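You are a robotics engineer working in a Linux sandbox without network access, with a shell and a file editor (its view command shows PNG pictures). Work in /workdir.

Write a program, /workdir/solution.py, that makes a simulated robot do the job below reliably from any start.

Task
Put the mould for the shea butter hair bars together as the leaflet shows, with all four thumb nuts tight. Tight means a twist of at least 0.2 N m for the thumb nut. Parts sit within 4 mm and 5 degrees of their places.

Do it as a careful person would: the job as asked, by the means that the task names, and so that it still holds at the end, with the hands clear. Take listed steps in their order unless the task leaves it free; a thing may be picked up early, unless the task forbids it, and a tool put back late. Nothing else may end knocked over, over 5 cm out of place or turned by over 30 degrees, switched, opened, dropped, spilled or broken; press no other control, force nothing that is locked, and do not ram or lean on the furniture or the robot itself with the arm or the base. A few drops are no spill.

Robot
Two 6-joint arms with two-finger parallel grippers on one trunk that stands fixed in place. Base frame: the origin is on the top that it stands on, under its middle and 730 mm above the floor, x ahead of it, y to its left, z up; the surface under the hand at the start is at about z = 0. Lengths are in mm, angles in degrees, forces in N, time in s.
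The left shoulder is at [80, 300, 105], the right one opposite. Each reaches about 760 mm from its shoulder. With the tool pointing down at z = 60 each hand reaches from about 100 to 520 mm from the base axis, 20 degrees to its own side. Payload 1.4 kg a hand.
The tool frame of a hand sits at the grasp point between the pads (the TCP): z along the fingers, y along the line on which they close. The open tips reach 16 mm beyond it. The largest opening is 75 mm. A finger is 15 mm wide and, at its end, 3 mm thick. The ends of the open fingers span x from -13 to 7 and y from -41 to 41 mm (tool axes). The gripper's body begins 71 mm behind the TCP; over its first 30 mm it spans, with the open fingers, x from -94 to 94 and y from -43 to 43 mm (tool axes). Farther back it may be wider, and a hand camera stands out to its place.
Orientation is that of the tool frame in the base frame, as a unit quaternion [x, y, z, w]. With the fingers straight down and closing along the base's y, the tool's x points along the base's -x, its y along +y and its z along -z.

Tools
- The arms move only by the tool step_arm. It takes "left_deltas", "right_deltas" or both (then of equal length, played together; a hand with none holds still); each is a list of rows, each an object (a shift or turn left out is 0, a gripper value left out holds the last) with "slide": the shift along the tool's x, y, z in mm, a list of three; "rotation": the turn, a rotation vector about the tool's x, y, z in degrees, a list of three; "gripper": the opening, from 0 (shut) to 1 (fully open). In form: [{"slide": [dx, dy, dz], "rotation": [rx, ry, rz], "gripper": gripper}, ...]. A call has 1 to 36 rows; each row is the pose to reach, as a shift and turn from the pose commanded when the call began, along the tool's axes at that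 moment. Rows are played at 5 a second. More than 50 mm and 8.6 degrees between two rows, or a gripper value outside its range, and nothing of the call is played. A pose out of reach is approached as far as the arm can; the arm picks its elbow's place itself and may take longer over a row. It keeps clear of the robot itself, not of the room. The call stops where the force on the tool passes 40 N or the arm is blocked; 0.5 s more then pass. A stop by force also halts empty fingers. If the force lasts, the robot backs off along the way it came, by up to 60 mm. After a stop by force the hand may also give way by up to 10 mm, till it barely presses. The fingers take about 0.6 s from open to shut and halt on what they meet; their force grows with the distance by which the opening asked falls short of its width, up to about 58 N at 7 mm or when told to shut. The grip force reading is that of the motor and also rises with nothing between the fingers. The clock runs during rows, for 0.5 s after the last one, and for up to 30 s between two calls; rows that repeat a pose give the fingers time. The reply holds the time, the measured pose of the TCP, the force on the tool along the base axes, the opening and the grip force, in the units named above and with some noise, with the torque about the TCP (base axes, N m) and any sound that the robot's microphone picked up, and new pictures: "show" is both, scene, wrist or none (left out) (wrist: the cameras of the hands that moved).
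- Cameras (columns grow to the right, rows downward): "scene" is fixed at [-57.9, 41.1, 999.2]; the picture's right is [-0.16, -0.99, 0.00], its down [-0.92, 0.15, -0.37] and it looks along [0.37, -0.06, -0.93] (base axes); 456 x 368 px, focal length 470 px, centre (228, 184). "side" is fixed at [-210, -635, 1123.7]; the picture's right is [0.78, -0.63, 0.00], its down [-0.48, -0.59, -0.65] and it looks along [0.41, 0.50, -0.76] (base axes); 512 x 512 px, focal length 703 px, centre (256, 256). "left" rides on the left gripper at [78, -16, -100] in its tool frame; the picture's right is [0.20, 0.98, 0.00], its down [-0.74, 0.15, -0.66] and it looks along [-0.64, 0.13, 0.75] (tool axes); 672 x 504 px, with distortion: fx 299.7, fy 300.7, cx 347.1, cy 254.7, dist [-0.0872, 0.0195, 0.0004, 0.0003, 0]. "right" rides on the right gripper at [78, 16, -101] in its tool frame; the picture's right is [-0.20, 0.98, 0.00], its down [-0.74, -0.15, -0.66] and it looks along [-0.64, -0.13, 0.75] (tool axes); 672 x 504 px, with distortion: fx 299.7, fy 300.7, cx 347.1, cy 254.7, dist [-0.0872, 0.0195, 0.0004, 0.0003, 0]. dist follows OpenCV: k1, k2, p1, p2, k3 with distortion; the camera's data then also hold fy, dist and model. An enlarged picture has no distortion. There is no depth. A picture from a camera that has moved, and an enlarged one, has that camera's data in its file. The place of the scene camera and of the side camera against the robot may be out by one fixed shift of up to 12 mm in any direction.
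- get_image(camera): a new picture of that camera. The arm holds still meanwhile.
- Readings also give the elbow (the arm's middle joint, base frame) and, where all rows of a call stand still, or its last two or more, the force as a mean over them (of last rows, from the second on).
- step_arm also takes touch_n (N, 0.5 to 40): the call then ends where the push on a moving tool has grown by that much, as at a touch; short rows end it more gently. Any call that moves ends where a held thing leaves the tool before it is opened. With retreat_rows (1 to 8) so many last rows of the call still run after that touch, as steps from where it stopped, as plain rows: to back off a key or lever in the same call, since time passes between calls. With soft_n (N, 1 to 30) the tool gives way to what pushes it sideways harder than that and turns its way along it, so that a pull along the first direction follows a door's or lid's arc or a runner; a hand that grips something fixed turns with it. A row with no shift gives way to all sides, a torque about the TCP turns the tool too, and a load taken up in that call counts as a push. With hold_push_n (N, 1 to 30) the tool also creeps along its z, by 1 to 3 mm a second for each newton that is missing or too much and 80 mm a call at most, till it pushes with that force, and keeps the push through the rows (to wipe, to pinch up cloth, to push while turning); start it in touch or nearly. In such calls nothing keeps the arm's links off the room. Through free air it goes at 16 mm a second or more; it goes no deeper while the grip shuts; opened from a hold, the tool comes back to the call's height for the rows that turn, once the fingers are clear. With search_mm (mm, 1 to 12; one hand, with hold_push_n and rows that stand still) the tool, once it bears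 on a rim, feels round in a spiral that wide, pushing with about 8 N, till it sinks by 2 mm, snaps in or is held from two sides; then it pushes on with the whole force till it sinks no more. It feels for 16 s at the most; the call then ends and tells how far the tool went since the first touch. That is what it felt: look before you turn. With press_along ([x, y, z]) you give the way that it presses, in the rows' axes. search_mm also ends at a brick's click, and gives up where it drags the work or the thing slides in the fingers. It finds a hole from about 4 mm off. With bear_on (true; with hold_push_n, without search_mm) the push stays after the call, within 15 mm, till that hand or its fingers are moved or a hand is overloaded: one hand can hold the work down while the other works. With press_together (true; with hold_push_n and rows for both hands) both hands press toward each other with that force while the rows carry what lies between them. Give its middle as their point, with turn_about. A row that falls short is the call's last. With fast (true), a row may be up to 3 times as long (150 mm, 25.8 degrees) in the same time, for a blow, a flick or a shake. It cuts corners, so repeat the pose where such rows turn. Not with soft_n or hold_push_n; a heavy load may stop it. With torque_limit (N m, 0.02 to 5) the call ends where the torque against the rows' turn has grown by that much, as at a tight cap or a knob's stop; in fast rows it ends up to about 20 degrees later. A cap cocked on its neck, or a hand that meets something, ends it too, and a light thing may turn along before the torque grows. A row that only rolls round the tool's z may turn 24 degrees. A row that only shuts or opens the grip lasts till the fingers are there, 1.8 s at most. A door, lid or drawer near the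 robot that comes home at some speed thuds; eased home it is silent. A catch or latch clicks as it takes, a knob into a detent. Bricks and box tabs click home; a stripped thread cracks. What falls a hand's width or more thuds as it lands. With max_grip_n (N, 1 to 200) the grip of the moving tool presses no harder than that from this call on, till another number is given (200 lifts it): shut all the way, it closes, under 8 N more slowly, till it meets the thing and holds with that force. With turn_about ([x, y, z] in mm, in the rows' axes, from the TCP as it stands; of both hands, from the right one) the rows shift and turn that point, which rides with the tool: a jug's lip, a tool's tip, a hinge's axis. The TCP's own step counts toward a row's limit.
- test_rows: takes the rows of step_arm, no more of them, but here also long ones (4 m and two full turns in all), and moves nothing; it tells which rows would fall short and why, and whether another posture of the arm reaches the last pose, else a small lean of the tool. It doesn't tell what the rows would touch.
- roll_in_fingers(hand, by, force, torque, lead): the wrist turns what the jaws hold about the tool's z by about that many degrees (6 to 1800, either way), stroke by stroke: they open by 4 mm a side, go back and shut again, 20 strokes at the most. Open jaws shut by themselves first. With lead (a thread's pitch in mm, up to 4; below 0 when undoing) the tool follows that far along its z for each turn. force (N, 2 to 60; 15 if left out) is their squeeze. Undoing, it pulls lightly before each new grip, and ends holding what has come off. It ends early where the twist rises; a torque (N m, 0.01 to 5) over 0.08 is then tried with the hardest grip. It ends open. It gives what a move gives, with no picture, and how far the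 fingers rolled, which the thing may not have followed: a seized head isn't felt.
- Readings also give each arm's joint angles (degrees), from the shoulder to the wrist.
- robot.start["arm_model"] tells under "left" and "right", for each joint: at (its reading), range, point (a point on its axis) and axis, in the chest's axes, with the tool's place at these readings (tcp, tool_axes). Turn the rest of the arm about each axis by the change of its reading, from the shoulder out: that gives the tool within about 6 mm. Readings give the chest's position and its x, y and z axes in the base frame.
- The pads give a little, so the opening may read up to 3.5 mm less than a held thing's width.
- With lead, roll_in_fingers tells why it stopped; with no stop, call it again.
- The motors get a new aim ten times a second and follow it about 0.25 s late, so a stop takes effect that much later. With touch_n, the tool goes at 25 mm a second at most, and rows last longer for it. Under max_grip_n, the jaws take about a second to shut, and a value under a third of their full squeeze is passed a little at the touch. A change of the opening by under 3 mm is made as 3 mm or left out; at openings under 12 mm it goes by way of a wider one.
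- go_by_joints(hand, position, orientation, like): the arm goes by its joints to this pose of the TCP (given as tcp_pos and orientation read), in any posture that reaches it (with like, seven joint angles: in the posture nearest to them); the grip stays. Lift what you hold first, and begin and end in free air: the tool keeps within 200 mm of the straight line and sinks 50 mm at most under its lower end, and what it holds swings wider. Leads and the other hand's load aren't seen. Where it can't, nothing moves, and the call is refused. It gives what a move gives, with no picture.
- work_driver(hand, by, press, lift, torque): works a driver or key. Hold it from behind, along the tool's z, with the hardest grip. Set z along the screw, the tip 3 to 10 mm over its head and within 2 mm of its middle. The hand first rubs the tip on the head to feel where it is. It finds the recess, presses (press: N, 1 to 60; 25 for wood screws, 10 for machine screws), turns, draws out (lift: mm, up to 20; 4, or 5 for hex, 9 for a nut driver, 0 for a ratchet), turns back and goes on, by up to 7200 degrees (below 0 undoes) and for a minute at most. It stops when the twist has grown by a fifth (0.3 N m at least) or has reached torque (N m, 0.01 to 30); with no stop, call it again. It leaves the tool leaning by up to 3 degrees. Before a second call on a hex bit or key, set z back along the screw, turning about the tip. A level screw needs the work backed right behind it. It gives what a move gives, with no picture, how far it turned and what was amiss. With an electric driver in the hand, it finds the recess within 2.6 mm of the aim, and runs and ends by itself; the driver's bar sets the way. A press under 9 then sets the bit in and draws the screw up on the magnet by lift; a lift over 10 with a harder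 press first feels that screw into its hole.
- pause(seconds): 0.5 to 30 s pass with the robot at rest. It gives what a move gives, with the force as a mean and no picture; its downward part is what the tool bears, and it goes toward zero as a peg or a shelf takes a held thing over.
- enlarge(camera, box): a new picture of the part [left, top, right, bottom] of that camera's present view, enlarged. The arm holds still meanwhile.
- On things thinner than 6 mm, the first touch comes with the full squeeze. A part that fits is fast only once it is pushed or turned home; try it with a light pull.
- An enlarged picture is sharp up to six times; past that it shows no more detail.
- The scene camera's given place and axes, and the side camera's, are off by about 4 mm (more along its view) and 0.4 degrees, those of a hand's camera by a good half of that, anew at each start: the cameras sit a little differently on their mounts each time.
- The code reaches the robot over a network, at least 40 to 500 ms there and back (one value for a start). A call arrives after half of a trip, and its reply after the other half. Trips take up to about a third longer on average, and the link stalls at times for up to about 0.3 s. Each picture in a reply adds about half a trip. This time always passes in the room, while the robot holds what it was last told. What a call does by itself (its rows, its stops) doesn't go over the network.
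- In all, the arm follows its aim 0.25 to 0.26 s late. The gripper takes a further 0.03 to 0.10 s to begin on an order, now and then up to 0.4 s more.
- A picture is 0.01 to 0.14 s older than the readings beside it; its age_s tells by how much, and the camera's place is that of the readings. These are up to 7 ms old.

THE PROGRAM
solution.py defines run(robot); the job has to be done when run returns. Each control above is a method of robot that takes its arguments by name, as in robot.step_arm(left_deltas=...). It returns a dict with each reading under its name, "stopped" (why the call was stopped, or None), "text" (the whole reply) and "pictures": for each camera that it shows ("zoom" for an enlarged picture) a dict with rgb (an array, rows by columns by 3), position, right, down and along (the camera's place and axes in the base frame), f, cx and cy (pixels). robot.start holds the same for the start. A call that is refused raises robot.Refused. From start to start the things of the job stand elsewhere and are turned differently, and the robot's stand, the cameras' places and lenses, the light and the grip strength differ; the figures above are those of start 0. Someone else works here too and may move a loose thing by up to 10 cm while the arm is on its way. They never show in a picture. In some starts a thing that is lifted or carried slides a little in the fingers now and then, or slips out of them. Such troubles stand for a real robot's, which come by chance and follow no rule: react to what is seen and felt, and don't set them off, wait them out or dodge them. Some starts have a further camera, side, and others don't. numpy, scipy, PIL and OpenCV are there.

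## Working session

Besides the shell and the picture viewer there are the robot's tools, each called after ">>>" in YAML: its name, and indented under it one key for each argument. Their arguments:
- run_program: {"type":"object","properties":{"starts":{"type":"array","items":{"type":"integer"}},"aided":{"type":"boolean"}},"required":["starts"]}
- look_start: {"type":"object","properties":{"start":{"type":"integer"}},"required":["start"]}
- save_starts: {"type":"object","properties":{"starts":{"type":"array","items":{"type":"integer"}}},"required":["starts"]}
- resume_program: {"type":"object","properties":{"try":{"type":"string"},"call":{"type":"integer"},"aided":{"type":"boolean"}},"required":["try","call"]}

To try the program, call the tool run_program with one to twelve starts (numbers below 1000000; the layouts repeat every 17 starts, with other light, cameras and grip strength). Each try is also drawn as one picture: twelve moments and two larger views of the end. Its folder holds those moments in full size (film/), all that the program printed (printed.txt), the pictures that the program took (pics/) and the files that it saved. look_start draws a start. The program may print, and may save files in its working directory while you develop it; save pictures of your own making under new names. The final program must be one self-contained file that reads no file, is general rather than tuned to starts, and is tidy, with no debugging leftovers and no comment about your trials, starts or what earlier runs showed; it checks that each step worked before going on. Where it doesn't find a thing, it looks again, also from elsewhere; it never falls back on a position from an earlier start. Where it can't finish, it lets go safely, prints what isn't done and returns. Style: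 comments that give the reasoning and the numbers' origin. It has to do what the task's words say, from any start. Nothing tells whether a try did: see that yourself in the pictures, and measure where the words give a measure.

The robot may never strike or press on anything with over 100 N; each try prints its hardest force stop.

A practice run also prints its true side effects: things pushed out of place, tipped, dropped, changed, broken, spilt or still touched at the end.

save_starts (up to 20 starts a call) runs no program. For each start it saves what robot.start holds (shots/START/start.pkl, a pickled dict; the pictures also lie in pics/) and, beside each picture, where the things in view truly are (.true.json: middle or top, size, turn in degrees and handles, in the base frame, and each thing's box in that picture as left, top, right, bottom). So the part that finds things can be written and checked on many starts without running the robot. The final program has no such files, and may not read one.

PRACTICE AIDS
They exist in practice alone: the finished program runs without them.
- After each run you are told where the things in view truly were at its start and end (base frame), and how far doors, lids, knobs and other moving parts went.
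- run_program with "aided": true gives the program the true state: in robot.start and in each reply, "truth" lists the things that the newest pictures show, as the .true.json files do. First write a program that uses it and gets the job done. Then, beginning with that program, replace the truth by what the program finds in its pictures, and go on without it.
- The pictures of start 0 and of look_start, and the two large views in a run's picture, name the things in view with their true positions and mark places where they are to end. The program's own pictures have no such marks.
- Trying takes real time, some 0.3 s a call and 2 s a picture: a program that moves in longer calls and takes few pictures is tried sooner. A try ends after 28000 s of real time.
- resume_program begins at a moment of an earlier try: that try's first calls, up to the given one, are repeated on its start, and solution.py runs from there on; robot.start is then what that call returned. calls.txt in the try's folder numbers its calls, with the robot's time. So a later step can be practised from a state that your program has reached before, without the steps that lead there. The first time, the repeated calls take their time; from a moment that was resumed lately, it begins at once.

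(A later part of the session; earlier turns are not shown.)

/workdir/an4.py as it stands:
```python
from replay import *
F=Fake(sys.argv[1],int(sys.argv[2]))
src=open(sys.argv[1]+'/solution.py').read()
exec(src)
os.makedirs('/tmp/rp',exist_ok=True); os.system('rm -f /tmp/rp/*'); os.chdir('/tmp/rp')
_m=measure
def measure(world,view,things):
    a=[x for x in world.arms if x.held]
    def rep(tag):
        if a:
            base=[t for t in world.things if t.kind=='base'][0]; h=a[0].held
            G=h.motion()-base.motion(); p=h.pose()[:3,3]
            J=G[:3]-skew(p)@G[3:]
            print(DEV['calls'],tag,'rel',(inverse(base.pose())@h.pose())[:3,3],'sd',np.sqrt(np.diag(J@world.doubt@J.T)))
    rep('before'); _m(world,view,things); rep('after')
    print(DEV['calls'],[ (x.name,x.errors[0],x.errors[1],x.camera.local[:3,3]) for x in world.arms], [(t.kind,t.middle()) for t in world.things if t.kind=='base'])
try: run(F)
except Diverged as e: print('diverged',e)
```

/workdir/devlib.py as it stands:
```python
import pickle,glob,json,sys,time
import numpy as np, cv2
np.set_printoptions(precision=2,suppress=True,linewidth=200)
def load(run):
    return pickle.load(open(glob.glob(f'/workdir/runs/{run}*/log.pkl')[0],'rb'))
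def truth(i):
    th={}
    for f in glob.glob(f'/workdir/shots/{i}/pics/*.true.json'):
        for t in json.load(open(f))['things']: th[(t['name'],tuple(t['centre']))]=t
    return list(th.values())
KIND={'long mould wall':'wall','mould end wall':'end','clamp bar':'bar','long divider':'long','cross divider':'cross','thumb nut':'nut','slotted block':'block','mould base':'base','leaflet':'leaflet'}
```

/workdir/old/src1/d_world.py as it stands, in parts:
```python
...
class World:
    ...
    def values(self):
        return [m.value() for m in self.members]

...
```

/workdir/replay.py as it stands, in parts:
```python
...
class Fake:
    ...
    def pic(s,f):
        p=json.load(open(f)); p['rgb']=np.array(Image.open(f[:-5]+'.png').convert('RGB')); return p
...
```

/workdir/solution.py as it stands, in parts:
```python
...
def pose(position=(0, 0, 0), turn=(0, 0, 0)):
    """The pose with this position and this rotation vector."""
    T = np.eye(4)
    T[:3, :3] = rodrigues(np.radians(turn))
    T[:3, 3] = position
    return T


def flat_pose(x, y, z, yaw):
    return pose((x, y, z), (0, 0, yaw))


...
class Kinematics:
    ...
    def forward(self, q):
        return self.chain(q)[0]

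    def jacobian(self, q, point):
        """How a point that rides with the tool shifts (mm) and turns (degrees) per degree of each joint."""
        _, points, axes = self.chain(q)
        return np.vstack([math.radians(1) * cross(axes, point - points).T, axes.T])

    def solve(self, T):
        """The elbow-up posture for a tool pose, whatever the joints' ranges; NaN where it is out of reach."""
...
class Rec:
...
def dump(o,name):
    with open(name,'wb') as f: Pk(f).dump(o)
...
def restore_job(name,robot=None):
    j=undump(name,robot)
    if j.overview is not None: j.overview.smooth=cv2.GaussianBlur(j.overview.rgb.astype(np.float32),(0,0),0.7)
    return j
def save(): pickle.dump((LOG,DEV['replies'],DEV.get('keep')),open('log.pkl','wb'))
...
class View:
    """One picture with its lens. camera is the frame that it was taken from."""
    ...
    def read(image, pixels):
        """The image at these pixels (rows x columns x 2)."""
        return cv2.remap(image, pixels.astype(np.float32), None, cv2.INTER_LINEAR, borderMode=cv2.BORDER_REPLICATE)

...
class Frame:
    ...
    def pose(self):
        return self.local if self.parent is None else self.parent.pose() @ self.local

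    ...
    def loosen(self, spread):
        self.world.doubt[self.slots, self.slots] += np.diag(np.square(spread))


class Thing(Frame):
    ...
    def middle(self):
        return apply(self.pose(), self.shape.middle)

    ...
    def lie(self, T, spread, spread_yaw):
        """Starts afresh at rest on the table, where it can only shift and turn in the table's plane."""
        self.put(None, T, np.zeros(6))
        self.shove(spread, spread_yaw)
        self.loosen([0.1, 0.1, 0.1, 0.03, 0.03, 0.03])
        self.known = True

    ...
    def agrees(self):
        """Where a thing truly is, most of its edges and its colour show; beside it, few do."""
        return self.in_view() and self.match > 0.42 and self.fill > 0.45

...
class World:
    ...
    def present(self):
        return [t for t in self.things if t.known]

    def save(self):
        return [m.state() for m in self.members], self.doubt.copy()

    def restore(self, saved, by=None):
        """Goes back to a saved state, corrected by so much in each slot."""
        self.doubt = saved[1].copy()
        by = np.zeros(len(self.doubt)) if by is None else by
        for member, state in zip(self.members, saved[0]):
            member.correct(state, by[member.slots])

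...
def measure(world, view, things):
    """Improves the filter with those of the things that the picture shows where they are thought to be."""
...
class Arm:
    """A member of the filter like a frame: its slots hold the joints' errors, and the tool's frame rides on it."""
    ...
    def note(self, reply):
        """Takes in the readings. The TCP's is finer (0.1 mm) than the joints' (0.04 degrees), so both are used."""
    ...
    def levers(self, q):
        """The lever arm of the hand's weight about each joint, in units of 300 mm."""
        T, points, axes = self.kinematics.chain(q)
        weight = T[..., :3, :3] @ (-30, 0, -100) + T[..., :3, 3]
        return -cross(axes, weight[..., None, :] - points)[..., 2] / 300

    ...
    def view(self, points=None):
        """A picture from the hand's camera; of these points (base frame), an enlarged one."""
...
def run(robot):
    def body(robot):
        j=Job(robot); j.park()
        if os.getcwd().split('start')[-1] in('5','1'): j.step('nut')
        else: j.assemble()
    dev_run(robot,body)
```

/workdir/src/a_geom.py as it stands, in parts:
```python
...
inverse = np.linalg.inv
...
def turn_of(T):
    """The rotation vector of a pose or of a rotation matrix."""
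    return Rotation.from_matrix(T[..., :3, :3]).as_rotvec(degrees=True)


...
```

```bash
cd /workdir && python3 - <<'E'
import json,glob
for f in sorted(glob.glob('/workdir/shots/6/pics/*scene.true.json')):
    d=json.load(open(f)); print(type(d), list(d)[:5] if isinstance(d,dict) else d[0])
    for t in (d['things'] if isinstance(d,dict) and 'things' in d else d): print(str(t)[:170])
E
cat >> an4.py <<'E'
E
sed -i 's/^try: run(F)/_f=TRACE\ndef TRACE(tag,*a):\n    if tag=="view": print(DEV["calls"],a[2],[(t.kind,t.middle(),round(yaw_of(t.pose()),1)) for t in a[0].world.present() if t.kind in("wall","bar","base")],[(x.name,x.errors[0]) for x in a[0].arms], [c.local[:3,3] for c in a[0].cameras.values()])\n    _f(tag,*a)\ntry: run(F)/' an4.py; python3 an4.py runs/014_start6 22 2>&1 | grep "find\| left \| right " | grep -v "^[0-9]* \[" | sed 's/array//g' | cut -c1-420
```

```text
<class 'dict'> ['time_s', 'things']
{'name': 'long mould wall', 'centre': [401.0, 394.0, 23.0], 'size': [222.0, 20.0, 45.0], 'yaw': 2.0, 'tilt': 0, 'foot_top_z': [0.0, 45.0], 'box': [137, 52, 169, 100]}
{'name': 'mould end wall', 'centre': [260.0, -315.0, 28.0], 'size': [96.0, 8.0, 45.0], 'yaw': -82.0, 'tilt': 0, 'foot_top_z': [5.0, 50.0], 'box': [328, 218, 349, 229]}
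{'name': 'clamp bar', 'centre': [384.0, 293.0, 7.0], 'size': [134.0, 28.0, 14.0], 'yaw': 5.0, 'tilt': 0, 'foot_top_z': [0.0, 14.0], 'box': [170, 67, 196, 110]}
{'name': 'long mould wall', 'centre': [108.0, -11.0, 23.0], 'size': [222.0, 20.0, 45.0], 'yaw': 82.0, 'tilt': 0, 'foot_top_z': [0.0, 45.0], 'box': [191, 189, 259, 246]}
{'name': 'mould end wall', 'centre': [296.0, -310.0, 28.0], 'size': [96.0, 8.0, 45.0], 'yaw': -82.0, 'tilt': 0, 'foot_top_z': [5.0, 50.0], 'box': [332, 206, 357, 218]}
{'name': 'clamp bar', 'centre': [418.0, 175.0, 7.0], 'size': [134.0, 28.0, 14.0], 'yaw': 97.0, 'tilt': 0, 'foot_top_z': [0.0, 14.0], 'box': [202, 85, 247, 111]}
{'name': 'long divider', 'centre': [331.0, -305.0, 27.0], 'size': [166.0, 3.0, 44.0], 'yaw': -82.0, 'tilt': 0, 'foot_top_z': [5.0, 49.0], 'box': [326, 190, 370, 209]}
{'name': 'cross divider', 'centre': [153.0, -329.0, 35.0], 'size': [96.0, 3.0, 60.0], 'yaw': -82.0, 'tilt': 0, 'foot_top_z': [5.0, 65.0]}
{'name': 'cross divider', 'centre': [189.0, -324.0, 35.0], 'size': [96.0, 3.0, 60.0], 'yaw': -82.0, 'tilt': 0, 'foot_top_z': [5.0, 65.0], 'box': [319, 243, 337, 251]}
{'name': 'cross divider', 'centre': [224.0, -319.0, 35.0], 'size': [96.0, 3.0, 60.0], 'yaw': -82.0, 'tilt': 0, 'foot_top_z': [5.0, 65.0], 'box': [324, 231, 343, 240]}
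{'name': 'thumb nut', 'centre': [124.0, 200.0, 8.0], 'size': [27.0, 27.0, 15.0], 'yaw': 157.0, 'tilt': 0, 'foot_top_z': [0.0, 15.0], 'box': [159, 171, 169, 181]}
{'name': 'thumb nut', 'centre': [314.0, 206.0, 8.0], 'size': [27.0, 27.0, 15.0], 'yaw': -114.0, 'tilt': 0, 'foot_top_z': [0.0, 15.0], 'box': [193, 116, 202, 126]}
{'name': 'thumb nut', 'centre': [233.0, 156.0, 8.0], 'size': [27.0, 27.0, 15.0], 'yaw': -163.0, 'tilt': 0, 'foot_top_z': [0.0, 15.0], 'box': [193, 147, 202, 157]}
{'name': 'thumb nut', 'centre': [232.0, 355.0, 8.0], 'size': [27.0, 27.0, 15.0], 'yaw': 41.0, 'tilt': 0, 'foot_top_z': [0.0, 15.0], 'box': [135, 114, 145, 124]}
{'name': 'slotted block', 'centre': [242.0, -317.0, 8.0], 'size': [212.0, 184.0, 16.0], 'yaw': 8.0, 'tilt': 0, 'foot_top_z': [0.0, 16.0], 'box': [298, 186, 371, 282]}
{'name': 'small hair roller', 'centre': [385.0, -531.0, 31.0], 'size': [23.0, 22.0, 62.0], 'yaw': -180.0, 'tilt': 0, 'foot_top_z': [0.0, 62.0], 'box': [428, 222, 448, 233
10 find [('base', ([297.9,  -7.8,   7. ]), 89.7), ('wall', ([104.8,   1.4,  22.5]), 82.0), ('wall', ([398.5, 404.3,  22.5]), 1.4), ('bar', ([381.1, 303.4,   7. ]), 4.7), ('bar', ([415.3, 186.3,   7. ]), 96.5)] [('left', ([0., 0., 0., 0., 0., 0.])), ('right', ([0., 0., 0., 0., 0., 0.]))] [([  15.1,  -62.2, 1116. ]), ([-573.9, -805.1,  890.6])]
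12 right [('base', ([298.4,  -9.3,   7. ]), 89.9), ('wall', ([105. ,  -0.8,  22.5]), 82.2), ('wall', ([398. , 403.4,  22.5]), 1.5), ('bar', ([380.8, 302.4,   7. ]), 4.9), ('bar', ([415.4, 185.3,   7. ]), 96.7)] [('left', ([0., 0., 0., 0., 0., 0.])), ('right', ([ 1. , -1.8,  1.6, -1. , -0.4,  0.9]))] [([  14.7,  -65.1, 1116.2]), ([-573.9, -805.1,  890.6])]
14 left [('base', ([298.6,  -9.7,   7. ]), 89.8), ('wall', ([105.3,  -0.8,  22.5]), 82.1), ('wall', ([399. , 402.8,  22.5]), 1.4), ('bar', ([381.7, 301.9,   7. ]), 5.0), ('bar', ([416.1, 184.7,   7. ]), 96.5)] [('left', ([-1.8, -0.7,  0.2, -1.1,  0.1,  0.9])), ('right', ([ 0.9, -1.8,  1.7, -1. , -0.4,  0.9]))] [([  15. ,  -65.3, 1116.2]), ([-573.9, -805.1,  890.6])]
16 left [('base', ([298.9,  -9.8,   7. ]), 89.8), ('wall', ([105.6,  -0.8,  22.5]), 82.1), ('wall', ([399.8, 402.9,  22.5]), 1.3), ('bar', ([382.3, 301.8,   7. ]), 4.9), ('bar', ([416.6, 184.4,   7. ]), 96.5)] [('left', ([-2.1, -1.1,  1.2, -2.2, -0.4,  0.6])), ('right', ([ 0.8, -1.8,  1.7, -1. , -0.4,  0.9]))] [([  15.5,  -66.1, 1116.4]), ([-573.9, -805.1,  890.6])]
18 left [('base', ([299.1,  -9.9,   7. ]), 89.7), ('wall', ([105.8,  -0.7,  22.5]), 82.0), ('wall', ([400.2, 403. ,  22.5]), 1.3), ('bar', ([382.6, 301.8,   7. ]), 4.8), ('bar', ([416.8, 184.3,   7. ]), 96.5)] [('left', ([-2.1, -1.1,  1.3, -2.2, -0.5,  0.6])), ('right', ([ 0.8, -1.8,  1.7, -1. , -0.4,  0.9]))] [([  15.8,  -66.6, 1116.5]), ([-573.9, -805.1,  890.6])]
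20 left [('base', ([299.1,  -9.9,   7. ]), 89.7), ('wall', ([105.8,  -0.8,  22.5]), 82.0), ('wall', ([400.2, 403.1,  22.5]), 1.3), ('bar', ([382.6, 301.8,   6.9]), 4.8), ('bar', ([416.8, 184.3,   7. ]), 96.5)] [('left', ([-2.1, -1. ,  1.2, -2.1, -0.5,  0.6])), ('right', ([ 0.8, -1.8,  1.7, -1. , -0.4,  0.9]))] [([  15.9,  -67.1, 1116.6]), ([-573.9, -805.1,  890.6])]
```

```bash
cd /workdir && cat > an5.py <<'E'
# replay with the truth put in for things on the table: what do the joints' errors come out as, view by view?
from replay import *
d=sys.argv[1]; F=Fake(d,int(sys.argv[2]))
exec(open(d+'/solution.py').read())
n=int(d.split('start')[1])
LOG_,rep,keep=pickle.load(open(d+'/log.pkl','rb'))
truth={}
for f in glob.glob(f'/workdir/shots/{n}/pics/*.true.json'):
    for t in json.load(open(f))['things']: truth[(t['name'],tuple(t['centre']))]=t
names={'long mould wall':'wall','clamp bar':'bar','thumb nut':'nut'}
print({k[0] for k in truth})
robot=Rec(F); j=restore_job(d+'/ck0004.pkl',robot) if 0 else None
w=World(); arms={a:Arm(robot,w,a) for a in('left','right')}
th=[]
ck=restore_job(d+'/ck0048.pkl',robot)
for (name,c),t in truth.items():
    kind=names.get(name,'base' if 'base' in name else None)
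    if kind:
        x=Thing(w,kind); x.lie(flat_pose(c[0],c[1],0,t['yaw']),0.4,0.4); th.append(x)
        if kind=='wall' and c[1]>300: first=x
LOGi={}
for e in LOG_:
    if e[0]=='move': LOGi[e[2]]=e
k=0; last=None
for i,(name,kw,r) in enumerate(rep[:int(sys.argv[2])]):
    if name in('get_image','enlarge'):
        f=F.pics[k]; k+=1
        cam=kw['camera']
        if cam not in arms: continue
        a=arms[cam]; v=View(F.pic(f),a.camera)
        s=w.save(); w.doubt[a.slots,a.slots]+=np.diag(np.r_[[3,2,2,3,3,3],np.zeros(18)]**2)
        things=[t for t in th if not (t is first and i>20)]
        if i>20: first.known=False
        measure(w,v,things)
        print(i+1,cam,'q',a.reading,'err',a.q-a.reading,'sd',np.sqrt(np.diag(w.doubt)[a.slots][:6]),'lead',a.aim-a.reading,' '.join('%s%d/%d'%(t.kind[:2],t.count,100*t.match) for t in things if t.count))
        w.restore(s)
    elif i+1 in LOGi:
        e=LOGi[i+1]; arms[e[1]].aim=e[4]
        for a in arms.values(): a.note(r)
E
python3 an5.py runs/014_start6 58 2>&1 | cut -c1-260
```

```text
{'cross divider', 'small hair roller', 'long divider', 'mould end wall', 'thumb nut', 'slotted block', 'clamp bar', 'long mould wall'}
12 right q [-39.8  -3.7 115.6  78.4  39.3  98.2] err [ 0.1 -0.   0.3 -0.6 -0.3 -0.3] sd [0.5 0.7 0.8 0.8 0.4 0.8] lead [-0.1 -0.2 -0.3  0.8 -0.1  0.2] wa40/100 ba28/100 wa91/99 ba23/97 nu15/100 nu15/100 nu16/100 nu12/95
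14 left q [-17.6  13.1  88.   69.4  88.  -15.9] err [-1.  -2.1  2.  -2.2 -0.4  1.9] sd [0.4 0.8 0.9 0.6 0.5 0.5] lead [-0.1 -0.2 -0.  -0.2 -0.7  0.2] wa69/95 ba72/100 ba42/100
16 left q [-15.7  15.1  99.5  57.5  87.6 -16.3] err [-0.9 -2.2  2.2 -2.4 -0.3  2. ] sd [0.3 0.7 0.8 0.5 0.4 0.4] lead [ 0.1 -0.1  0.4 -0.5 -0.3 -0.1] wa85/97 ba107/99 ba38/100
18 left q [-14.9  17.5 102.6  52.3  87.7 -16.3] err [-0.8 -2.1  2.2 -2.5 -0.5  2. ] sd [0.3 0.8 0.7 0.5 0.4 0.4] lead [-0.4  0.1  0.2 -0.1  0.1  0.1] wa100/97 ba121/100 ba33/99
20 left q [-14.9  17.5 102.6  52.2  88.3 -15.9] err [-0.8 -2.1  2.2 -2.5 -0.4  2.1] sd [0.3 0.8 0.7 0.5 0.4 0.4] lead [-0.1 -0.1  0.2 -0.   0.1 -0.1] wa100/96 ba120/99 ba31/100
25 left q [ 48.   30.   57.2  82.4  83.6 -44.5] err [ 1.5 -1.   1.2 -2.1  1.4  3.5] sd [0.4 1.1 1.5 0.9 0.5 0.5] lead [-0.2 -0.4 -0.6 -0.2 -0.  -0. ] wa72/100
26 right q [-39.9  -3.8 115.8  78.5  39.2  98.2] err [ 0.1 -0.1  0.2 -0.6 -0.2 -0.3] sd [0.5 0.7 0.8 0.8 0.4 0.8] lead [ 0.  -0.1 -0.5  0.7  0.   0.2] ba62/63 wa78/99 ba62/99 nu36/100 nu38/6 nu42/96 nu34/100
28 left q [ 47.1  32.6  61.3  79.7  83.  -44.8] err [ 1.1 -1.1  1.6 -2.5  1.3  3.4] sd [0.4 1.1 1.4 0.9 0.5 0.5] lead [ 0.3 -0.2 -0.5 -0.  -0.1 -0. ] wa63/99
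29 right q [-39.9  -3.8 115.8  78.5  39.2  98.2] err [ 0.  -0.   0.2 -0.6 -0.2 -0.3] sd [0.5 0.7 0.8 0.8 0.4 0.8] lead [ 0.  -0.1 -0.5  0.7  0.   0.2] ba47/74 wa77/99 ba62/98 nu36/100 nu17/75 nu42/98 nu34/100
31 left q [ 47.6  32.6  61.3  79.6  82.9 -44.9] err [ 1.3 -1.1  1.7 -2.6  1.2  3.4] sd [0.4 1.  1.4 0.9 0.5 0.5] lead [-0.2 -0.3 -0.3 -0.1 -0.2 -0. ] wa70/100
32 right q [-39.9  -3.8 115.8  78.5  39.2  98.2] err [ 0.1  0.   0.1 -0.6 -0.2 -0.2] sd [0.5 0.7 0.8 0.8 0.4 0.8] lead [ 0.  -0.1 -0.5  0.7  0.   0.2] ba51/75 wa77/98 ba62/98 nu36/100 nu17/42 nu42/96 nu34/100
34 left q [ 47.6  34.5  61.3  79.6  83.  -44.9] err [ 1.4 -1.2  1.7 -2.5  1.4  3.4] sd [0.4 1.  1.4 0.9 0.5 0.5] lead [-0.2 -0.1 -0.2 -0.2 -0.   0.1] wa65/100
35 right q [-39.9  -3.8 115.8  78.5  39.2  98.2] err [ 0.1  0.2  0.1 -0.7 -0.2 -0.2] sd [0.5 0.7 0.8 0.8 0.4 0.8] lead [ 0.  -0.1 -0.5  0.7  0.   0.2] ba46/64 wa77/99 ba62/98 nu36/100 nu8/29 nu42/97 nu34/33
37 left q [ 47.7  33.4  75.5  65.3  82.5 -44.8] err [ 0.2  0.  -0.1  0.2 -0.   0. ] sd [3.2 2.3 2.3 3.7 3.7 3.9] lead [-0.4 -0.5  1.5 -1.6  0.2 -0.2] wa19/22
38 right q [-40.   -3.8 115.8  78.5  39.2  98.2] err [ 0.3  0.1 -0.  -0.7 -0.1 -0. ] sd [0.6 0.7 0.8 0.8 0.4 0.9] lead [ 0.1 -0.1 -0.5  0.7  0.   0.2] wa78/99 ba38/99 nu36/100 nu2/0 nu42/96
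40 left q [ 47.6  33.1  76.   64.8  82.6 -44.7] err [-4.2  1.2  1.   2.9 -0.1  3. ] sd [1.2 1.9 2.  1.6 1.7 1.5] lead [-0.2  0.   1.1 -1.2  0.2 -0.3] wa14/54
41 right q [-39.9  -3.8 115.8  78.5  39.2  98.2] err [ 0.3  0.2 -0.2 -0.6 -0.1  0. ] sd [0.6 0.7 0.8 0.8 0.4 0.9] lead [ 0.1 -0.1 -0.5  0.7  0.   0.2] wa77/99 ba39/97 nu36/100 nu2/32 nu42/90
43 left q [ 47.6  33.   76.1  64.7  82.6 -44.7] err [ 0.1 -0.  -0.1  0.2 -0.1  0. ] sd [3.2 2.3 2.3 3.7 3.7 3.9] lead [-0.2  0.2  1.4 -1.6  0.4 -0.3] wa17/26
44 right q [-40.   -3.8 115.8  78.5  39.2  98.2] err [ 0.3  0.2 -0.1 -0.7 -0.1  0. ] sd [0.6 0.7 0.8 0.8 0.4 0.9] lead [ 0.1 -0.1 -0.5  0.6  0.   0.2] wa77/99 ba39/97 nu36/100 nu2/33 nu42/94
47 left q [ 47.5  32.7  71.1  70.3  82.4 -44.8] err [ 1.6 -1.  -3.   1.   3.8  1.6] sd [0.5 1.1 1.6 1.1 0.9 0.6] lead [-0.  -0.3 -0.5  0.2  0.1  0.2] wa31/89
48 right q [-39.9  -3.8 115.8  78.5  39.2  98.1] err [ 0.1  0.1  0.2 -0.7 -0.2 -0.1] sd [0.5 0.7 0.8 0.8 0.4 0.9] lead [ 0.1 -0.1 -0.5  0.7  0.   0.3] ba23/61 wa77/99 ba50/98 nu36/100 nu17/100 nu42/90
51 left q [-31.5   1.5 107.6  76.8  20.9  63.5] err [-2.2 -0.7  0.5  2.7 -0.4 -3.1] sd [0.4 0.8 0.8 1.2 0.5 1.3] lead [ 0.1 -0.3 -0.3  1.2 -0.2  0.2] ba6/100 wa77/91 ba23/95 nu30/100 nu22/100 nu32/84
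54 right q [79.8 19.3 80.8 71.  90.2 -2.4] err [ 0.2  0.1  0.7 -0.7  0.4  0.2] sd [0.3 0.8 0.9 0.6 0.4 0.4] lead [-0.2 -0.4  0.2  0.1 -0.2  0.3] ba10/100 wa74/100 ba63/91 nu20/100 nu12/100 nu30/100
56 right q [80.3 16.1 98.2 56.4 89.6 -1.4] err [ 0.2  0.1  0.9 -1.3  0.3  0. ] sd [0.3 0.8 0.8 0.6 0.4 0.4] lead [-0.4 -0.4 -0.4  0.2 -0.3 -0.4] wa65/96 ba56/58 nu4/100
58 right q [ 79.6  17.6 102.6  50.7  88.2  -1.9] err [-0.1  0.   0.   0.  -0.2 -0. ] sd [3.2 2.3 2.3 3.7 3.7 3.9] lead [ 0.3 -0.6 -0.2 -0.   1.   0.1] wa154/15 ba10/59
```

```bash
cd /workdir && cat > an6.py <<'E'
# replay; beside each hand-camera measurement, an independent estimate of the tool's pose in the true frame
from replay import *
import copy
d=os.path.abspath(sys.argv[1]); F=Fake(d)
exec(open(d+'/solution.py').read())
n=int(d.split('start')[1])
truth={}
for f in glob.glob(f'/workdir/shots/{n}/pics/*.true.json'):
    for t in json.load(open(f))['things']: truth[(t['name'],tuple(t['centre']))]=t
names={'long mould wall':'wall','clamp bar':'bar','thumb nut':'nut','slotted block':'block'}
tr=[(names[k[0]],np.array(k[1][:2])) for k in truth if k[0] in names]
tmp='/tmp/rp%d'%os.getpid(); os.makedirs(tmp,exist_ok=True); os.chdir(tmp)
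OUT=[]; _m=measure
def measure(world,view,things):
    _m(world,view,things)
    arm=[a for a in world.arms if a.camera is view.camera]
    if not arm or (len(things)==1 and things[0] is arm[0].held): return
    a=arm[0]; keep=[(t.count,t.match,t.fill) for t in world.things]; s=world.save(); rs=copy.deepcopy(world.random); mk=view.marks; al=getattr(view,'all',None)
    pairs=[]
    for t in world.present():
        if t.parent is None:
            c=[(np.linalg.norm(p-t.middle()[:2]),p) for k,p in tr if k==t.kind]
            if c and min(c,key=lambda x:x[0])[0]<25: pairs.append((complex(*t.middle()[:2]),complex(*min(c,key=lambda x:x[0])[1])))
    if len(pairs)>=3:
        A,B=np.array(pairs).T; r=((B-B.mean())*(A-A.mean()).conj()).sum(); r/=abs(r); t0=B.mean()-r*A.mean()
        S=flat_pose(t0.real,t0.imag,0,np.degrees(np.angle(r)))
        world.doubt[:]=0
        for t in world.present(): t.loosen([.4,.4,.2,.1,.1,.1])
        a.tool.loosen([8,8,8,2,2,2])
        th=[t for t in things if t is not a.held and not any(t is b.held for b in world.arms)]
        if th:
            _m(world,view,th)
            if sum(t.count for t in th if t.agrees())>60:
                T=S@a.tool.pose()
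                OUT.append(dict(call=DEV['calls'],arm=a.name,reading=a.reading.copy(),lead=a.aim-a.reading,T=T,cov=world.doubt[a.tool.slots,a.tool.slots].copy(),q=a.kinematics.solve(T),read=a.kinematics.forward(a.reading),held=a.held and a.held.kind,lev=a.levers(a.reading),res=np.abs(B-r*A-t0).max(),cam=a.camera.local.copy(),J=a.kinematics.jacobian(a.reading,T[:3,3])))
    world.restore(s); world.random=rs; view.marks=mk; view.all=al
    for t,k in zip(world.things,keep): t.count,t.match,t.fill=k
try: run(F)
except Diverged as e: print('diverged',e)
pickle.dump(OUT,open('/workdir/v/err_'+os.path.basename(d)+'.pkl','wb')); print(d,len(OUT))
os.system('rm -rf '+tmp)
E
export OMP_NUM_THREADS=1 OPENBLAS_NUM_THREADS=1; (for r in 014_start0 014_start6 012_start1 014_start5; do python3 an6.py runs/$r 2>&1 | tail -2; done) > /tmp/a.txt & (for r in 014_start3 011_start4 012_start6; do python3 an6.py runs/$r 2>&1 | tail -2; done) > /tmp/b.txt; wait; cat /tmp/a.txt /tmp/b.txt
```

```text
calls 455 time 989.5 cpu 152
/workdir/runs/014_start0 212
calls 86 time 213.7 cpu 31
/workdir/runs/014_start6 31
calls 148 time 322.8 cpu 38
/workdir/runs/012_start1 59
diverged (10, 'step_arm')
/workdir/runs/014_start5 0
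calls 476 time 883.5 cpu 150
/workdir/runs/014_start3 220
diverged (4, 'test_rows')
/workdir/runs/011_start4 0
calls 114 time 229.2 cpu 27
/workdir/runs/012_start6 51
```

```bash
cd /workdir && cat > an7.py <<'E'
from devlib import *
import os
exec(open('src/a_geom.py').read())
np.set_printoptions(precision=1,suppress=True,linewidth=220)
for f in sys.argv[1:]:
    O=pickle.load(open(f,'rb')); print(f)
    for arm in('left','right'):
        last=[]
        for o in O:
            if o['arm']!=arm: continue
            if any(np.abs(o['reading']-l).max()<12 for l in last): continue
            last.append(o['reading'])
            e=o['q']-o['reading']; D=o['T']@inverse(o['read'])
            R=o['T'][:3,:3]; Ji=np.linalg.inv(o['J']); C=block_diag(R,R)@o['cov']@block_diag(R,R).T
            print('%4d'%o['call'],arm[0],'q',''.join('%5.0f'%x for x in o['reading']),' err',''.join('%5.1f'%x for x in e),' sd',''.join('%4.1f'%x for x in np.sqrt(np.diag(Ji@C@Ji.T))),' xyz',''.join('%6.1f'%x for x in o['T'][:3,3]-o['read'][:3,3]),' rot',''.join('%5.1f'%x for x in turn_of(D)),o['held'] or '')
E
python3 an7.py v/err_014_start0.pkl v/err_014_start3.pkl v/err_012_start6.pkl
```

```text
v/err_014_start0.pkl
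  16 l q     9    2  100   77   80  -79  err  -0.5 -1.9  1.4 -1.3 -1.2  2.6  sd  0.1 0.1 0.1 0.1 0.1 0.1  xyz   -3.6  -1.2   1.9  rot  -1.4 -1.1  3.0 
  18 l q     9    5  112   64   81  -81  err  -0.5 -1.9  1.6 -1.5 -1.3  2.6  sd  0.1 0.1 0.1 0.1 0.1 0.1  xyz   -3.5  -1.4   1.3  rot  -1.5 -1.1  3.0 
  26 l q    61   24   69   80   86  -32  err   0.6 -0.5  0.9 -1.3 -0.6  3.8  sd  0.2 0.5 0.8 0.6 0.3 0.4  xyz   -6.9  -4.6  -1.1  rot  -1.1  0.7  3.0 wall
  45 l q    60   22   85   64   85  -32  err   0.6 -0.8  1.4 -1.7 -0.3  3.6  sd  0.1 0.2 0.4 0.3 0.2 0.2  xyz   -6.6  -3.4  -1.6  rot  -1.1  0.3  2.9 
  48 l q     6   16   84   83  111   92  err  -0.7 -1.8  1.9 -2.0 -0.9  2.6  sd  0.2 0.3 0.3 0.2 0.2 0.2  xyz    2.2   1.2   1.4  rot  -1.1 -2.7  3.2 
  50 l q     6   17   96   70  111   92  err  -0.9 -1.8  2.0 -2.1 -1.0  2.6  sd  0.1 0.2 0.2 0.1 0.2 0.1  xyz    2.2   2.0   1.3  rot  -1.2 -2.8  3.3 
  58 l q    45   34   53   80   77  -46  err   0.3 -2.5  4.0 -3.4 -0.3  3.5  sd  0.2 0.6 1.1 0.8 0.3 0.2  xyz   -5.2  -2.2   0.4  rot  -1.5  0.1  2.9 wall
  79 l q    45   32   77   58   77  -46  err   0.1 -1.6  2.5 -2.4 -0.3  3.1  sd  0.1 0.2 0.4 0.3 0.2 0.1  xyz   -3.7  -0.8   0.9  rot  -1.3  0.1  2.7 wall
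  87 l q   -37    0  124   75   15   54  err  -2.0  0.7 -0.4  2.9 -0.7 -2.3  sd  0.1 0.2 0.2 0.3 0.1 0.3  xyz   -1.4   8.1   3.4  rot  -1.2  0.2  1.7 
 311 l q    53  -11  113   71   85  -39  err   1.0 -1.6  1.3 -1.3 -0.5  4.0  sd  0.2 0.2 0.2 0.2 0.2 0.2  xyz   -7.5  -2.7  -0.3  rot  -1.6  0.2  2.9 
 313 l q    54   -8  130   50   85  -38  err   0.5 -1.7  1.8 -1.7 -0.7  3.7  sd  0.1 0.2 0.2 0.2 0.2 0.2  xyz   -6.6  -1.6  -1.6  rot  -1.7  0.2  3.0 
 321 l q    41   13   87   74   98   38  err   0.2 -1.5  1.9 -1.8 -0.6  3.2  sd  0.2 0.2 0.3 0.2 0.2 0.2  xyz   -2.4  -4.0  -0.5  rot  -1.9 -0.8  2.9 bar
 330 l q    41   14   98   62   97   37  err   0.2 -1.6  2.1 -2.0 -0.5  3.2  sd  0.1 0.2 0.2 0.2 0.2 0.2  xyz   -2.6  -3.6  -0.3  rot  -1.9 -0.9  2.9 bar
 338 l q   -22  -11  113   79   91   15  err  -3.0 -1.0  1.0 -1.8 -2.2  0.1  sd  0.9 0.5 0.4 0.3 0.7 1.0  xyz    2.1   3.7  -1.8  rot  -1.3 -2.5  3.1 
 340 l q   -22   -7  132   58   91   15  err  -1.9 -2.2  1.9 -2.6 -1.3  1.5  sd  0.5 0.8 0.6 0.5 0.5 0.8  xyz    2.8   2.2  -2.1  rot  -0.0 -3.2  3.4 
 348 l q    31   19   82   82   90  114  err   0.2 -1.6  2.1 -1.7 -0.5  3.3  sd  0.2 0.4 0.4 0.3 0.3 0.2  xyz   -0.3  -1.8   0.8  rot  -1.0 -0.9  3.1 nut
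 361 l q    42   20   87   74   89 -112  err   0.2 -1.5  1.8 -1.6 -0.5  3.4  sd  0.1 0.2 0.3 0.3 0.2 0.2  xyz   -3.7   1.2   0.7  rot  -1.1 -0.6  3.2 nut
  13 r q   -20   -1   95   78   68  -77  err  -0.4 -0.5  0.4  0.2 -0.5 -0.3  sd  0.1 0.2 0.2 0.1 0.1 0.1  xyz   -2.7   0.3   0.3  rot   0.4 -0.1 -0.1 
  89 r q     7   11   91   78   90  -59  err   0.0 -0.7  0.7 -0.1 -0.2  0.1  sd  0.1 0.2 0.2 0.1 0.1 0.1  xyz   -3.0   0.2   0.2  rot   0.2 -0.0 -0.1 
  91 r q     7   12  103   65   91  -59  err   0.1 -0.6  0.7 -0.2 -0.1  0.2  sd  0.1 0.2 0.2 0.1 0.1 0.1  xyz   -2.6   0.4   0.2  rot   0.1 -0.1 -0.2 
  99 r q    34   13   80   82   90   34  err   0.0 -0.3  0.4 -0.1  0.3 -0.1  sd  0.2 0.3 0.4 0.3 0.2 0.2  xyz   -0.6  -1.1  -0.2  rot  -0.2 -0.2  0.1 end
 108 r q    34   18   99   63   89   35  err   0.0  0.2 -0.1  0.2  0.3 -0.0  sd  0.1 0.2 0.2 0.2 0.2 0.2  xyz    0.0  -1.0  -0.6  rot  -0.4  0.1  0.1 end
 115 r q    -5   14   86   83  100  109  err  -0.3 -0.4  0.2  0.0 -0.2 -0.1  sd  0.2 0.3 0.3 0.2 0.1 0.2  xyz   -1.2  -0.9   1.2  rot   0.2 -0.1 -0.1 
 117 r q    -4   14   98   70  100  110  err  -0.3 -0.4  0.3 -0.0 -0.2 -0.2  sd  0.1 0.2 0.2 0.2 0.1 0.2  xyz   -1.2  -1.1   0.8  rot   0.2 -0.1 -0.1 
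 125 r q    55   33   52   81   97   55  err  -0.1  1.8 -2.5  2.0  0.1  0.2  sd  0.1 0.3 0.5 0.3 0.2 0.1  xyz    1.4   0.1  -2.3  rot  -1.0  0.7 -0.3 end
 143 r q    55   37   68   68   97   56  err   0.1  0.8 -0.7  0.6  0.5  0.2  sd  0.1 0.3 0.4 0.3 0.2 0.1  xyz    0.4  -0.2  -2.7  rot  -0.8  0.0 -0.2 end
 150 r q    -1   24   73   84   90  -67  err  -0.1 -0.3  0.2  0.1  0.0  0.2  sd  0.1 0.2 0.3 0.2 0.1 0.1  xyz   -1.5  -0.7   0.8  rot  -0.0  0.0 -0.3 
 152 r q    -1   24   86   69   90  -68  err  -0.0 -0.2  0.3 -0.0 -0.0  0.2  sd  0.1 0.2 0.2 0.2 0.1 0.1  xyz   -1.2  -0.0  -0.1  rot  -0.0  0.1 -0.2 
 160 r q    52   21   71   83   90  -38  err   0.2  0.2  0.0  0.2  0.4  0.6  sd  0.2 0.4 0.6 0.4 0.2 0.2  xyz   -0.9  -0.2  -0.8  rot  -0.5 -0.1 -0.4 long
 169 r q    51   26   87   67   90  -39  err   0.2  0.5 -0.3  0.4  0.4  0.4  sd  0.1 0.2 0.3 0.2 0.1 0.1  xyz   -0.7  -0.2  -1.1  rot  -0.7 -0.0 -0.2 long
 176 r q     9   -7  108   74   81  -57  err  -0.1 -0.3  0.2  0.1  0.2  0.1  sd  0.1 0.2 0.2 0.1 0.1 0.1  xyz   -1.4  -1.1   0.6  rot  -0.2 -0.1 -0.2 
 180 r q     9   -6  122   59   81  -57  err   0.0 -0.2  0.2  0.1  0.3  0.2  sd  0.1 0.1 0.1 0.1 0.1 0.1  xyz   -1.3  -0.9   0.3  rot  -0.3  0.1 -0.3 
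 228 r q    48   20   67   83   97   47  err   0.1  0.8 -1.1  1.1  0.3  0.6  sd  0.2 0.3 0.4 0.3 0.2 0.2  xyz   -0.0   0.1  -0.6  rot  -0.7  0.4 -0.5 cross
 231 r q    48   19   79   73   97   48  err   0.1  0.3 -0.2  0.5  0.4  0.4  sd  0.1 0.2 0.3 0.2 0.1 0.2  xyz   -0.1  -0.8  -1.0  rot  -0.6  0.1 -0.4 cross
 282 r q    78    8   95   77   90  -25  err   0.6  0.4  0.1  0.1  0.8  0.9  sd  0.1 0.1 0.2 0.1 0.1 0.2  xyz   -1.5  -0.6  -1.7  rot  -0.7 -0.7 -0.2 
 284 r q    78   11  112   56   89  -25  err   0.4  0.5  0.0  0.1  0.8  0.7  sd  0.1 0.1 0.2 0.2 0.1 0.1  xyz   -0.5  -1.4  -2.2  rot  -0.9 -0.6 -0.3 
 437 r q    85   32   62   84   90    4  err   0.5  1.3 -0.9  0.8  0.7  1.0  sd  0.1 0.4 0.5 0.4 0.2 0.2  xyz   -1.6   0.4  -3.9  rot  -1.2 -0.6 -0.5 
 439 r q    85   34   79   66   90    4  err   0.5  1.2 -0.5  0.5  0.8  0.8  sd  0.1 0.3 0.4 0.3 0.2 0.2  xyz   -1.8  -0.5  -5.0  rot  -1.2 -0.7 -0.3 
 449 r q    53   -7  110   77   90 -113  err   0.7 -0.4  0.6 -0.0  0.7  1.2  sd  0.2 0.2 0.3 0.2 0.2 0.3  xyz   -2.4  -1.7  -0.5  rot  -0.5 -0.5 -0.5 nut
v/err_014_start3.pkl
  14 l q    23   21   78   84  109  109  err   0.5  0.5 -0.5  0.2  1.6 -1.3  sd  0.1 0.2 0.3 0.2 0.1 0.2  xyz    0.8   0.8  -0.7  rot   1.6  0.0 -1.8 
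  18 l q    24   25   91   71  108  112  err   0.2  0.3 -0.2 -0.2  1.6 -1.6  sd  0.1 0.1 0.2 0.1 0.1 0.1  xyz    1.5   2.3  -1.0  rot   1.4 -0.2 -1.9 
  24 l q    66   39   37   81   80  -21  err   0.8  1.9 -1.7  0.9  2.3 -1.6  sd  0.3 1.7 3.2 1.9 0.5 0.4  xyz    2.2  -2.3  -8.0  rot   2.0 -2.2 -1.4 wall
  27 l q    65   35   56   68   80  -21  err   0.6  2.8 -2.4  0.6  2.1 -1.8  sd  0.2 1.2 2.0 1.2 0.4 0.5  xyz    4.9  -5.4 -10.5  rot   1.7 -2.1 -1.6 wall
  39 l q    65   35   73   52   80  -21  err   0.5  0.8  0.5 -0.7  2.2 -2.0  sd  0.3 0.5 1.0 0.6 0.5 0.7  xyz    3.5   1.1  -8.6  rot   1.4 -2.4 -1.6 wall
  46 l q    11   30   63   80   69  -70  err   0.6  0.3 -0.4  0.3  1.2 -1.2  sd  0.0 0.2 0.3 0.2 0.1 0.1  xyz    0.8  -1.0  -0.5  rot   1.2 -0.5 -1.6 
  48 l q    11   29   78   65   70  -70  err   0.6  0.5 -0.6  0.4  1.1 -1.3  sd  0.1 0.1 0.2 0.2 0.1 0.1  xyz    1.1  -1.0  -1.2  rot   1.2 -0.3 -1.7 
  56 l q    50   39   32   82   76  -37  err   0.8  1.9 -2.4  1.3  2.0 -1.5  sd  0.2 1.2 2.3 1.3 0.3 0.2  xyz    2.0  -2.1  -5.5  rot   2.0 -1.5 -1.2 wall
  59 l q    50   40   49   75   76  -37  err   1.0  1.5 -1.6  0.9  2.4 -1.3  sd  0.1 0.4 0.7 0.5 0.2 0.1  xyz    1.0  -2.3  -4.5  rot   2.0 -1.7 -1.5 wall
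  83 l q    50   38   68   57   75  -36  err   0.6  1.5 -1.4  0.8  2.0 -1.4  sd  0.1 0.2 0.4 0.3 0.1 0.1  xyz    2.9  -0.7  -5.9  rot   1.9 -1.4 -1.3 wall
 100 l q     5   -1   94   73   65  -48  err   0.6  0.1 -0.1  0.1  1.2 -1.1  sd  0.1 0.2 0.2 0.2 0.1 0.1  xyz    0.8   0.6  -0.6  rot   1.3 -0.6 -1.3 
 341 l q    66   -9  111   69   83  -30  err   0.8  0.9  0.1 -0.3  2.0 -1.2  sd  0.1 0.1 0.2 0.2 0.1 0.2  xyz    3.7  -0.5  -3.6  rot   1.4 -1.8 -1.8 
 343 l q    67   -6  128   48   83  -30  err   0.4  0.9  0.2 -0.5  1.9 -1.7  sd  0.1 0.1 0.2 0.2 0.1 0.2  xyz    5.0   1.0  -3.9  rot   1.2 -1.8 -1.8 
 351 l q    52   29   65   79   96   53  err   0.6  0.9 -0.4  0.0  2.1 -1.2  sd  0.1 0.3 0.5 0.3 0.2 0.2  xyz    2.8   0.9  -5.0  rot   1.9 -1.3 -1.5 bar
 360 l q    52   29   77   67   96   53  err   0.7  1.1 -0.7  0.3  2.2 -1.3  sd  0.1 0.2 0.3 0.2 0.2 0.2  xyz    2.1   1.2  -4.4  rot   2.1 -1.3 -1.7 bar
 367 l q    28    0  103   77   88   10  err   0.7  0.1  0.1 -0.4  1.4 -1.0  sd  0.2 0.2 0.2 0.2 0.1 0.2  xyz    1.9   1.4  -1.5  rot   1.2 -0.8 -1.7 
 369 l q    28    4  120   56   88   10  err   0.4  0.2  0.1 -0.7  1.2 -1.4  sd  0.2 0.3 0.3 0.3 0.2 0.3  xyz    2.9   1.8  -2.0  rot   0.9 -0.9 -1.8 
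 377 l q    53   17   83   79   88  113  err   0.7  1.1 -0.7  0.3  2.1 -1.1  sd  0.2 0.3 0.4 0.3 0.2 0.2  xyz    1.5   0.2  -4.7  rot   1.7 -1.4 -1.8 nut
 390 l q    66   17   91   72   88 -111  err   0.7  1.4 -0.7  0.5  2.3 -1.2  sd  0.1 0.2 0.4 0.4 0.2 0.2  xyz    2.6  -1.2  -3.8  rot   2.0 -1.7 -1.9 nut
  12 r q   -55    6  113   78   38   86  err  -0.8  1.0 -0.0  0.7 -1.2  0.4  sd  0.1 0.1 0.1 0.1 0.0 0.1  xyz    0.1  -3.5  -0.4  rot   2.3  0.4 -1.4 
 102 r q   -26  -10  111   78   91   57  err  -0.9  0.2 -0.1 -0.0 -0.9  1.3  sd  0.2 0.2 0.2 0.1 0.2 0.3  xyz    1.8  -0.7   0.4  rot   0.9 -0.4 -2.2 
 104 r q   -26   -9  124   64   91   57  err  -0.8  0.2 -0.1  0.1 -0.8  1.5  sd  0.2 0.2 0.2 0.1 0.1 0.2  xyz    1.1  -0.5   0.1  rot   0.8 -0.1 -2.3 
 111 r q   -76  -11  106   83   91   82  err  -0.5  1.2 -0.4  0.3 -1.2  1.6  sd  0.4 0.4 0.2 0.2 0.2 0.3  xyz    2.4  -2.3  -1.5  rot   1.4 -1.0 -2.1 end
 113 r q   -75   -7  127   60   91   82  err  -0.6  1.3 -0.3  0.0 -1.5  1.7  sd  0.3 0.4 0.3 0.2 0.2 0.2  xyz    2.7  -1.4  -2.4  rot   1.3 -1.2 -2.3 end
 120 r q   -54   -9  110   78   91  -76  err  -0.8  0.9 -0.3  0.2 -1.6  1.4  sd  0.2 0.2 0.1 0.1 0.1 0.2  xyz    1.2   1.5  -3.0  rot   1.5 -0.9 -2.3 
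 122 r q   -54   -7  123   63   91  -76  err  -0.6  0.9 -0.3  0.1 -1.7  1.7  sd  0.1 0.2 0.1 0.1 0.1 0.1  xyz    1.9   2.4  -3.3  rot   1.6 -1.0 -2.3 
 130 r q    19    5   90   84   91   17  err  -1.0 -0.2  0.3  0.1 -0.8  1.2  sd  0.2 0.3 0.3 0.2 0.2 0.2  xyz   -0.9  -1.8   0.1  rot   0.7  0.4 -2.2 end
 133 r q    20    5  102   71   91   18  err  -1.0  0.0  0.0  0.4 -0.7  1.1  sd  0.1 0.2 0.2 0.2 0.1 0.2  xyz   -0.6  -2.0   0.1  rot   0.5  0.6 -2.1 end
 159 r q    43   22   69   82   90   41  err  -0.4  0.4  0.1  0.6 -0.1  1.9  sd  0.1 0.3 0.3 0.2 0.2 0.1  xyz   -0.1  -1.6  -2.4  rot  -0.5  1.0 -2.2 end
 177 r q    44   27   86   67   90   41  err  -0.6  0.2  0.3  0.5 -0.2  1.7  sd  0.1 0.2 0.2 0.2 0.1 0.1  xyz   -0.2  -3.3  -1.8  rot  -0.6  0.9 -2.4 end
 186 r q   -15    3  113   63   91   68  err  -0.9  0.2 -0.1  0.1 -1.1  1.4  sd  0.2 0.2 0.2 0.1 0.1 0.2  xyz    1.1  -1.2   0.3  rot   1.1 -0.1 -2.3 
 194 r q    41   10   85   84   90  -51  err  -0.7  0.1  0.2  0.5 -0.5  1.5  sd  0.2 0.4 0.4 0.3 0.2 0.2  xyz   -2.3  -3.7  -1.3  rot  -0.1  1.0 -2.2 long
 197 r q    41    8   99   71   90  -52  err  -0.7  0.1  0.2  0.7 -0.5  1.3  sd  0.1 0.2 0.3 0.2 0.2 0.2  xyz   -2.7  -4.4  -1.4  rot  -0.2  1.1 -2.1 long
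 216 r q   -23  -22  129   68  100   59  err  -1.0  0.3  0.1 -0.2 -1.3  1.2  sd  0.3 0.2 0.2 0.1 0.2 0.3  xyz    1.7   0.4  -1.0  rot   1.2 -0.6 -2.1 
 239 r q    29    2  112   57   95   27  err  -0.7 -0.4  0.6  0.3 -0.4  1.3  sd  0.1 0.2 0.2 0.1 0.1 0.2  xyz   -2.4  -2.8  -0.6  rot   0.3  0.6 -1.9 cross
 247 r q   -39  -23  121   82   91   44  err  -1.1  0.5  0.0 -0.2 -1.4  1.1  sd  0.4 0.3 0.2 0.1 0.2 0.4  xyz    2.9   0.1  -0.5  rot   1.2 -0.7 -2.2 
 251 r q   -38  -22  135   67   91   44  err  -1.2  0.6 -0.0 -0.3 -1.4  1.2  sd  0.3 0.2 0.2 0.1 0.2 0.3  xyz    2.8   0.2  -0.7  rot   1.3 -0.7 -2.4 
 290 r q    33   10   80   84   90   31  err  -0.5 -0.1  0.2  0.7 -0.2  1.5  sd  0.2 0.3 0.3 0.2 0.2 0.2  xyz   -1.7  -2.4  -0.1  rot  -0.1  0.9 -2.1 cross
 306 r q    33   15   92   74   90   31  err  -0.6 -0.1  0.4  0.3 -0.3  1.5  sd  0.1 0.2 0.2 0.2 0.1 0.2  xyz   -1.0  -2.3  -0.5  rot  -0.0  0.6 -2.1 
 310 r q    47  -16  119   81   82   58  err  -0.7 -0.2  0.5  0.0  0.2  1.6  sd  0.2 0.2 0.1 0.1 0.1 0.2  xyz    1.0  -1.4  -1.5  rot  -0.6  0.2 -2.2 
 312 r q    47  -12  138   60   82   58  err  -1.1 -0.0  0.5  0.1  0.1  1.1  sd  0.3 0.3 0.2 0.2 0.2 0.3  xyz    1.3  -2.9  -1.5  rot  -0.7  0.3 -2.2 
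 460 r q    69   35   58   82   90  -93  err  -0.1  1.1 -0.2  1.1  0.3  1.9  sd  0.2 0.4 0.6 0.4 0.3 0.2  xyz   -0.4  -5.0  -6.9  rot  -1.8  0.6 -2.0 
 462 r q    68   39   72   69   91  -94  err  -0.5  1.0 -0.1  1.0 -0.0  1.8  sd  0.1 0.3 0.5 0.4 0.2 0.2  xyz    1.0  -7.3  -6.6  rot  -1.7  0.7 -2.3 
 470 r q    37  -20  121   79   91 -113  err  -0.6 -0.1  0.4  0.2 -0.4  1.5  sd  0.3 0.2 0.2 0.2 0.1 0.3  xyz   -2.4  -3.6  -2.3  rot  -0.0  0.7 -2.2 nut
v/err_012_start6.pkl
  13 l q   -18   14   87   70   87  -16  err  -0.3 -1.4  1.0 -1.6  0.2  2.4  sd  0.2 0.3 0.5 0.4 0.2 0.2  xyz    1.0   0.9   3.1  rot   0.3 -1.8  2.7 
  15 l q   -16   15   99   57   87  -16  err  -0.7 -2.2  2.5 -2.7 -0.4  2.2  sd  0.1 0.1 0.2 0.2 0.2 0.1  xyz   -0.6   1.0   1.2  rot  -0.1 -2.4  2.8 
  24 l q    48   30   58   83   84  -45  err   0.6 -4.6  8.1 -6.4  0.2  3.7  sd  0.8 1.5 2.1 1.1 0.7 0.6  xyz   -7.1  -0.5  -4.4  rot  -2.2 -1.3  3.1 wall
```

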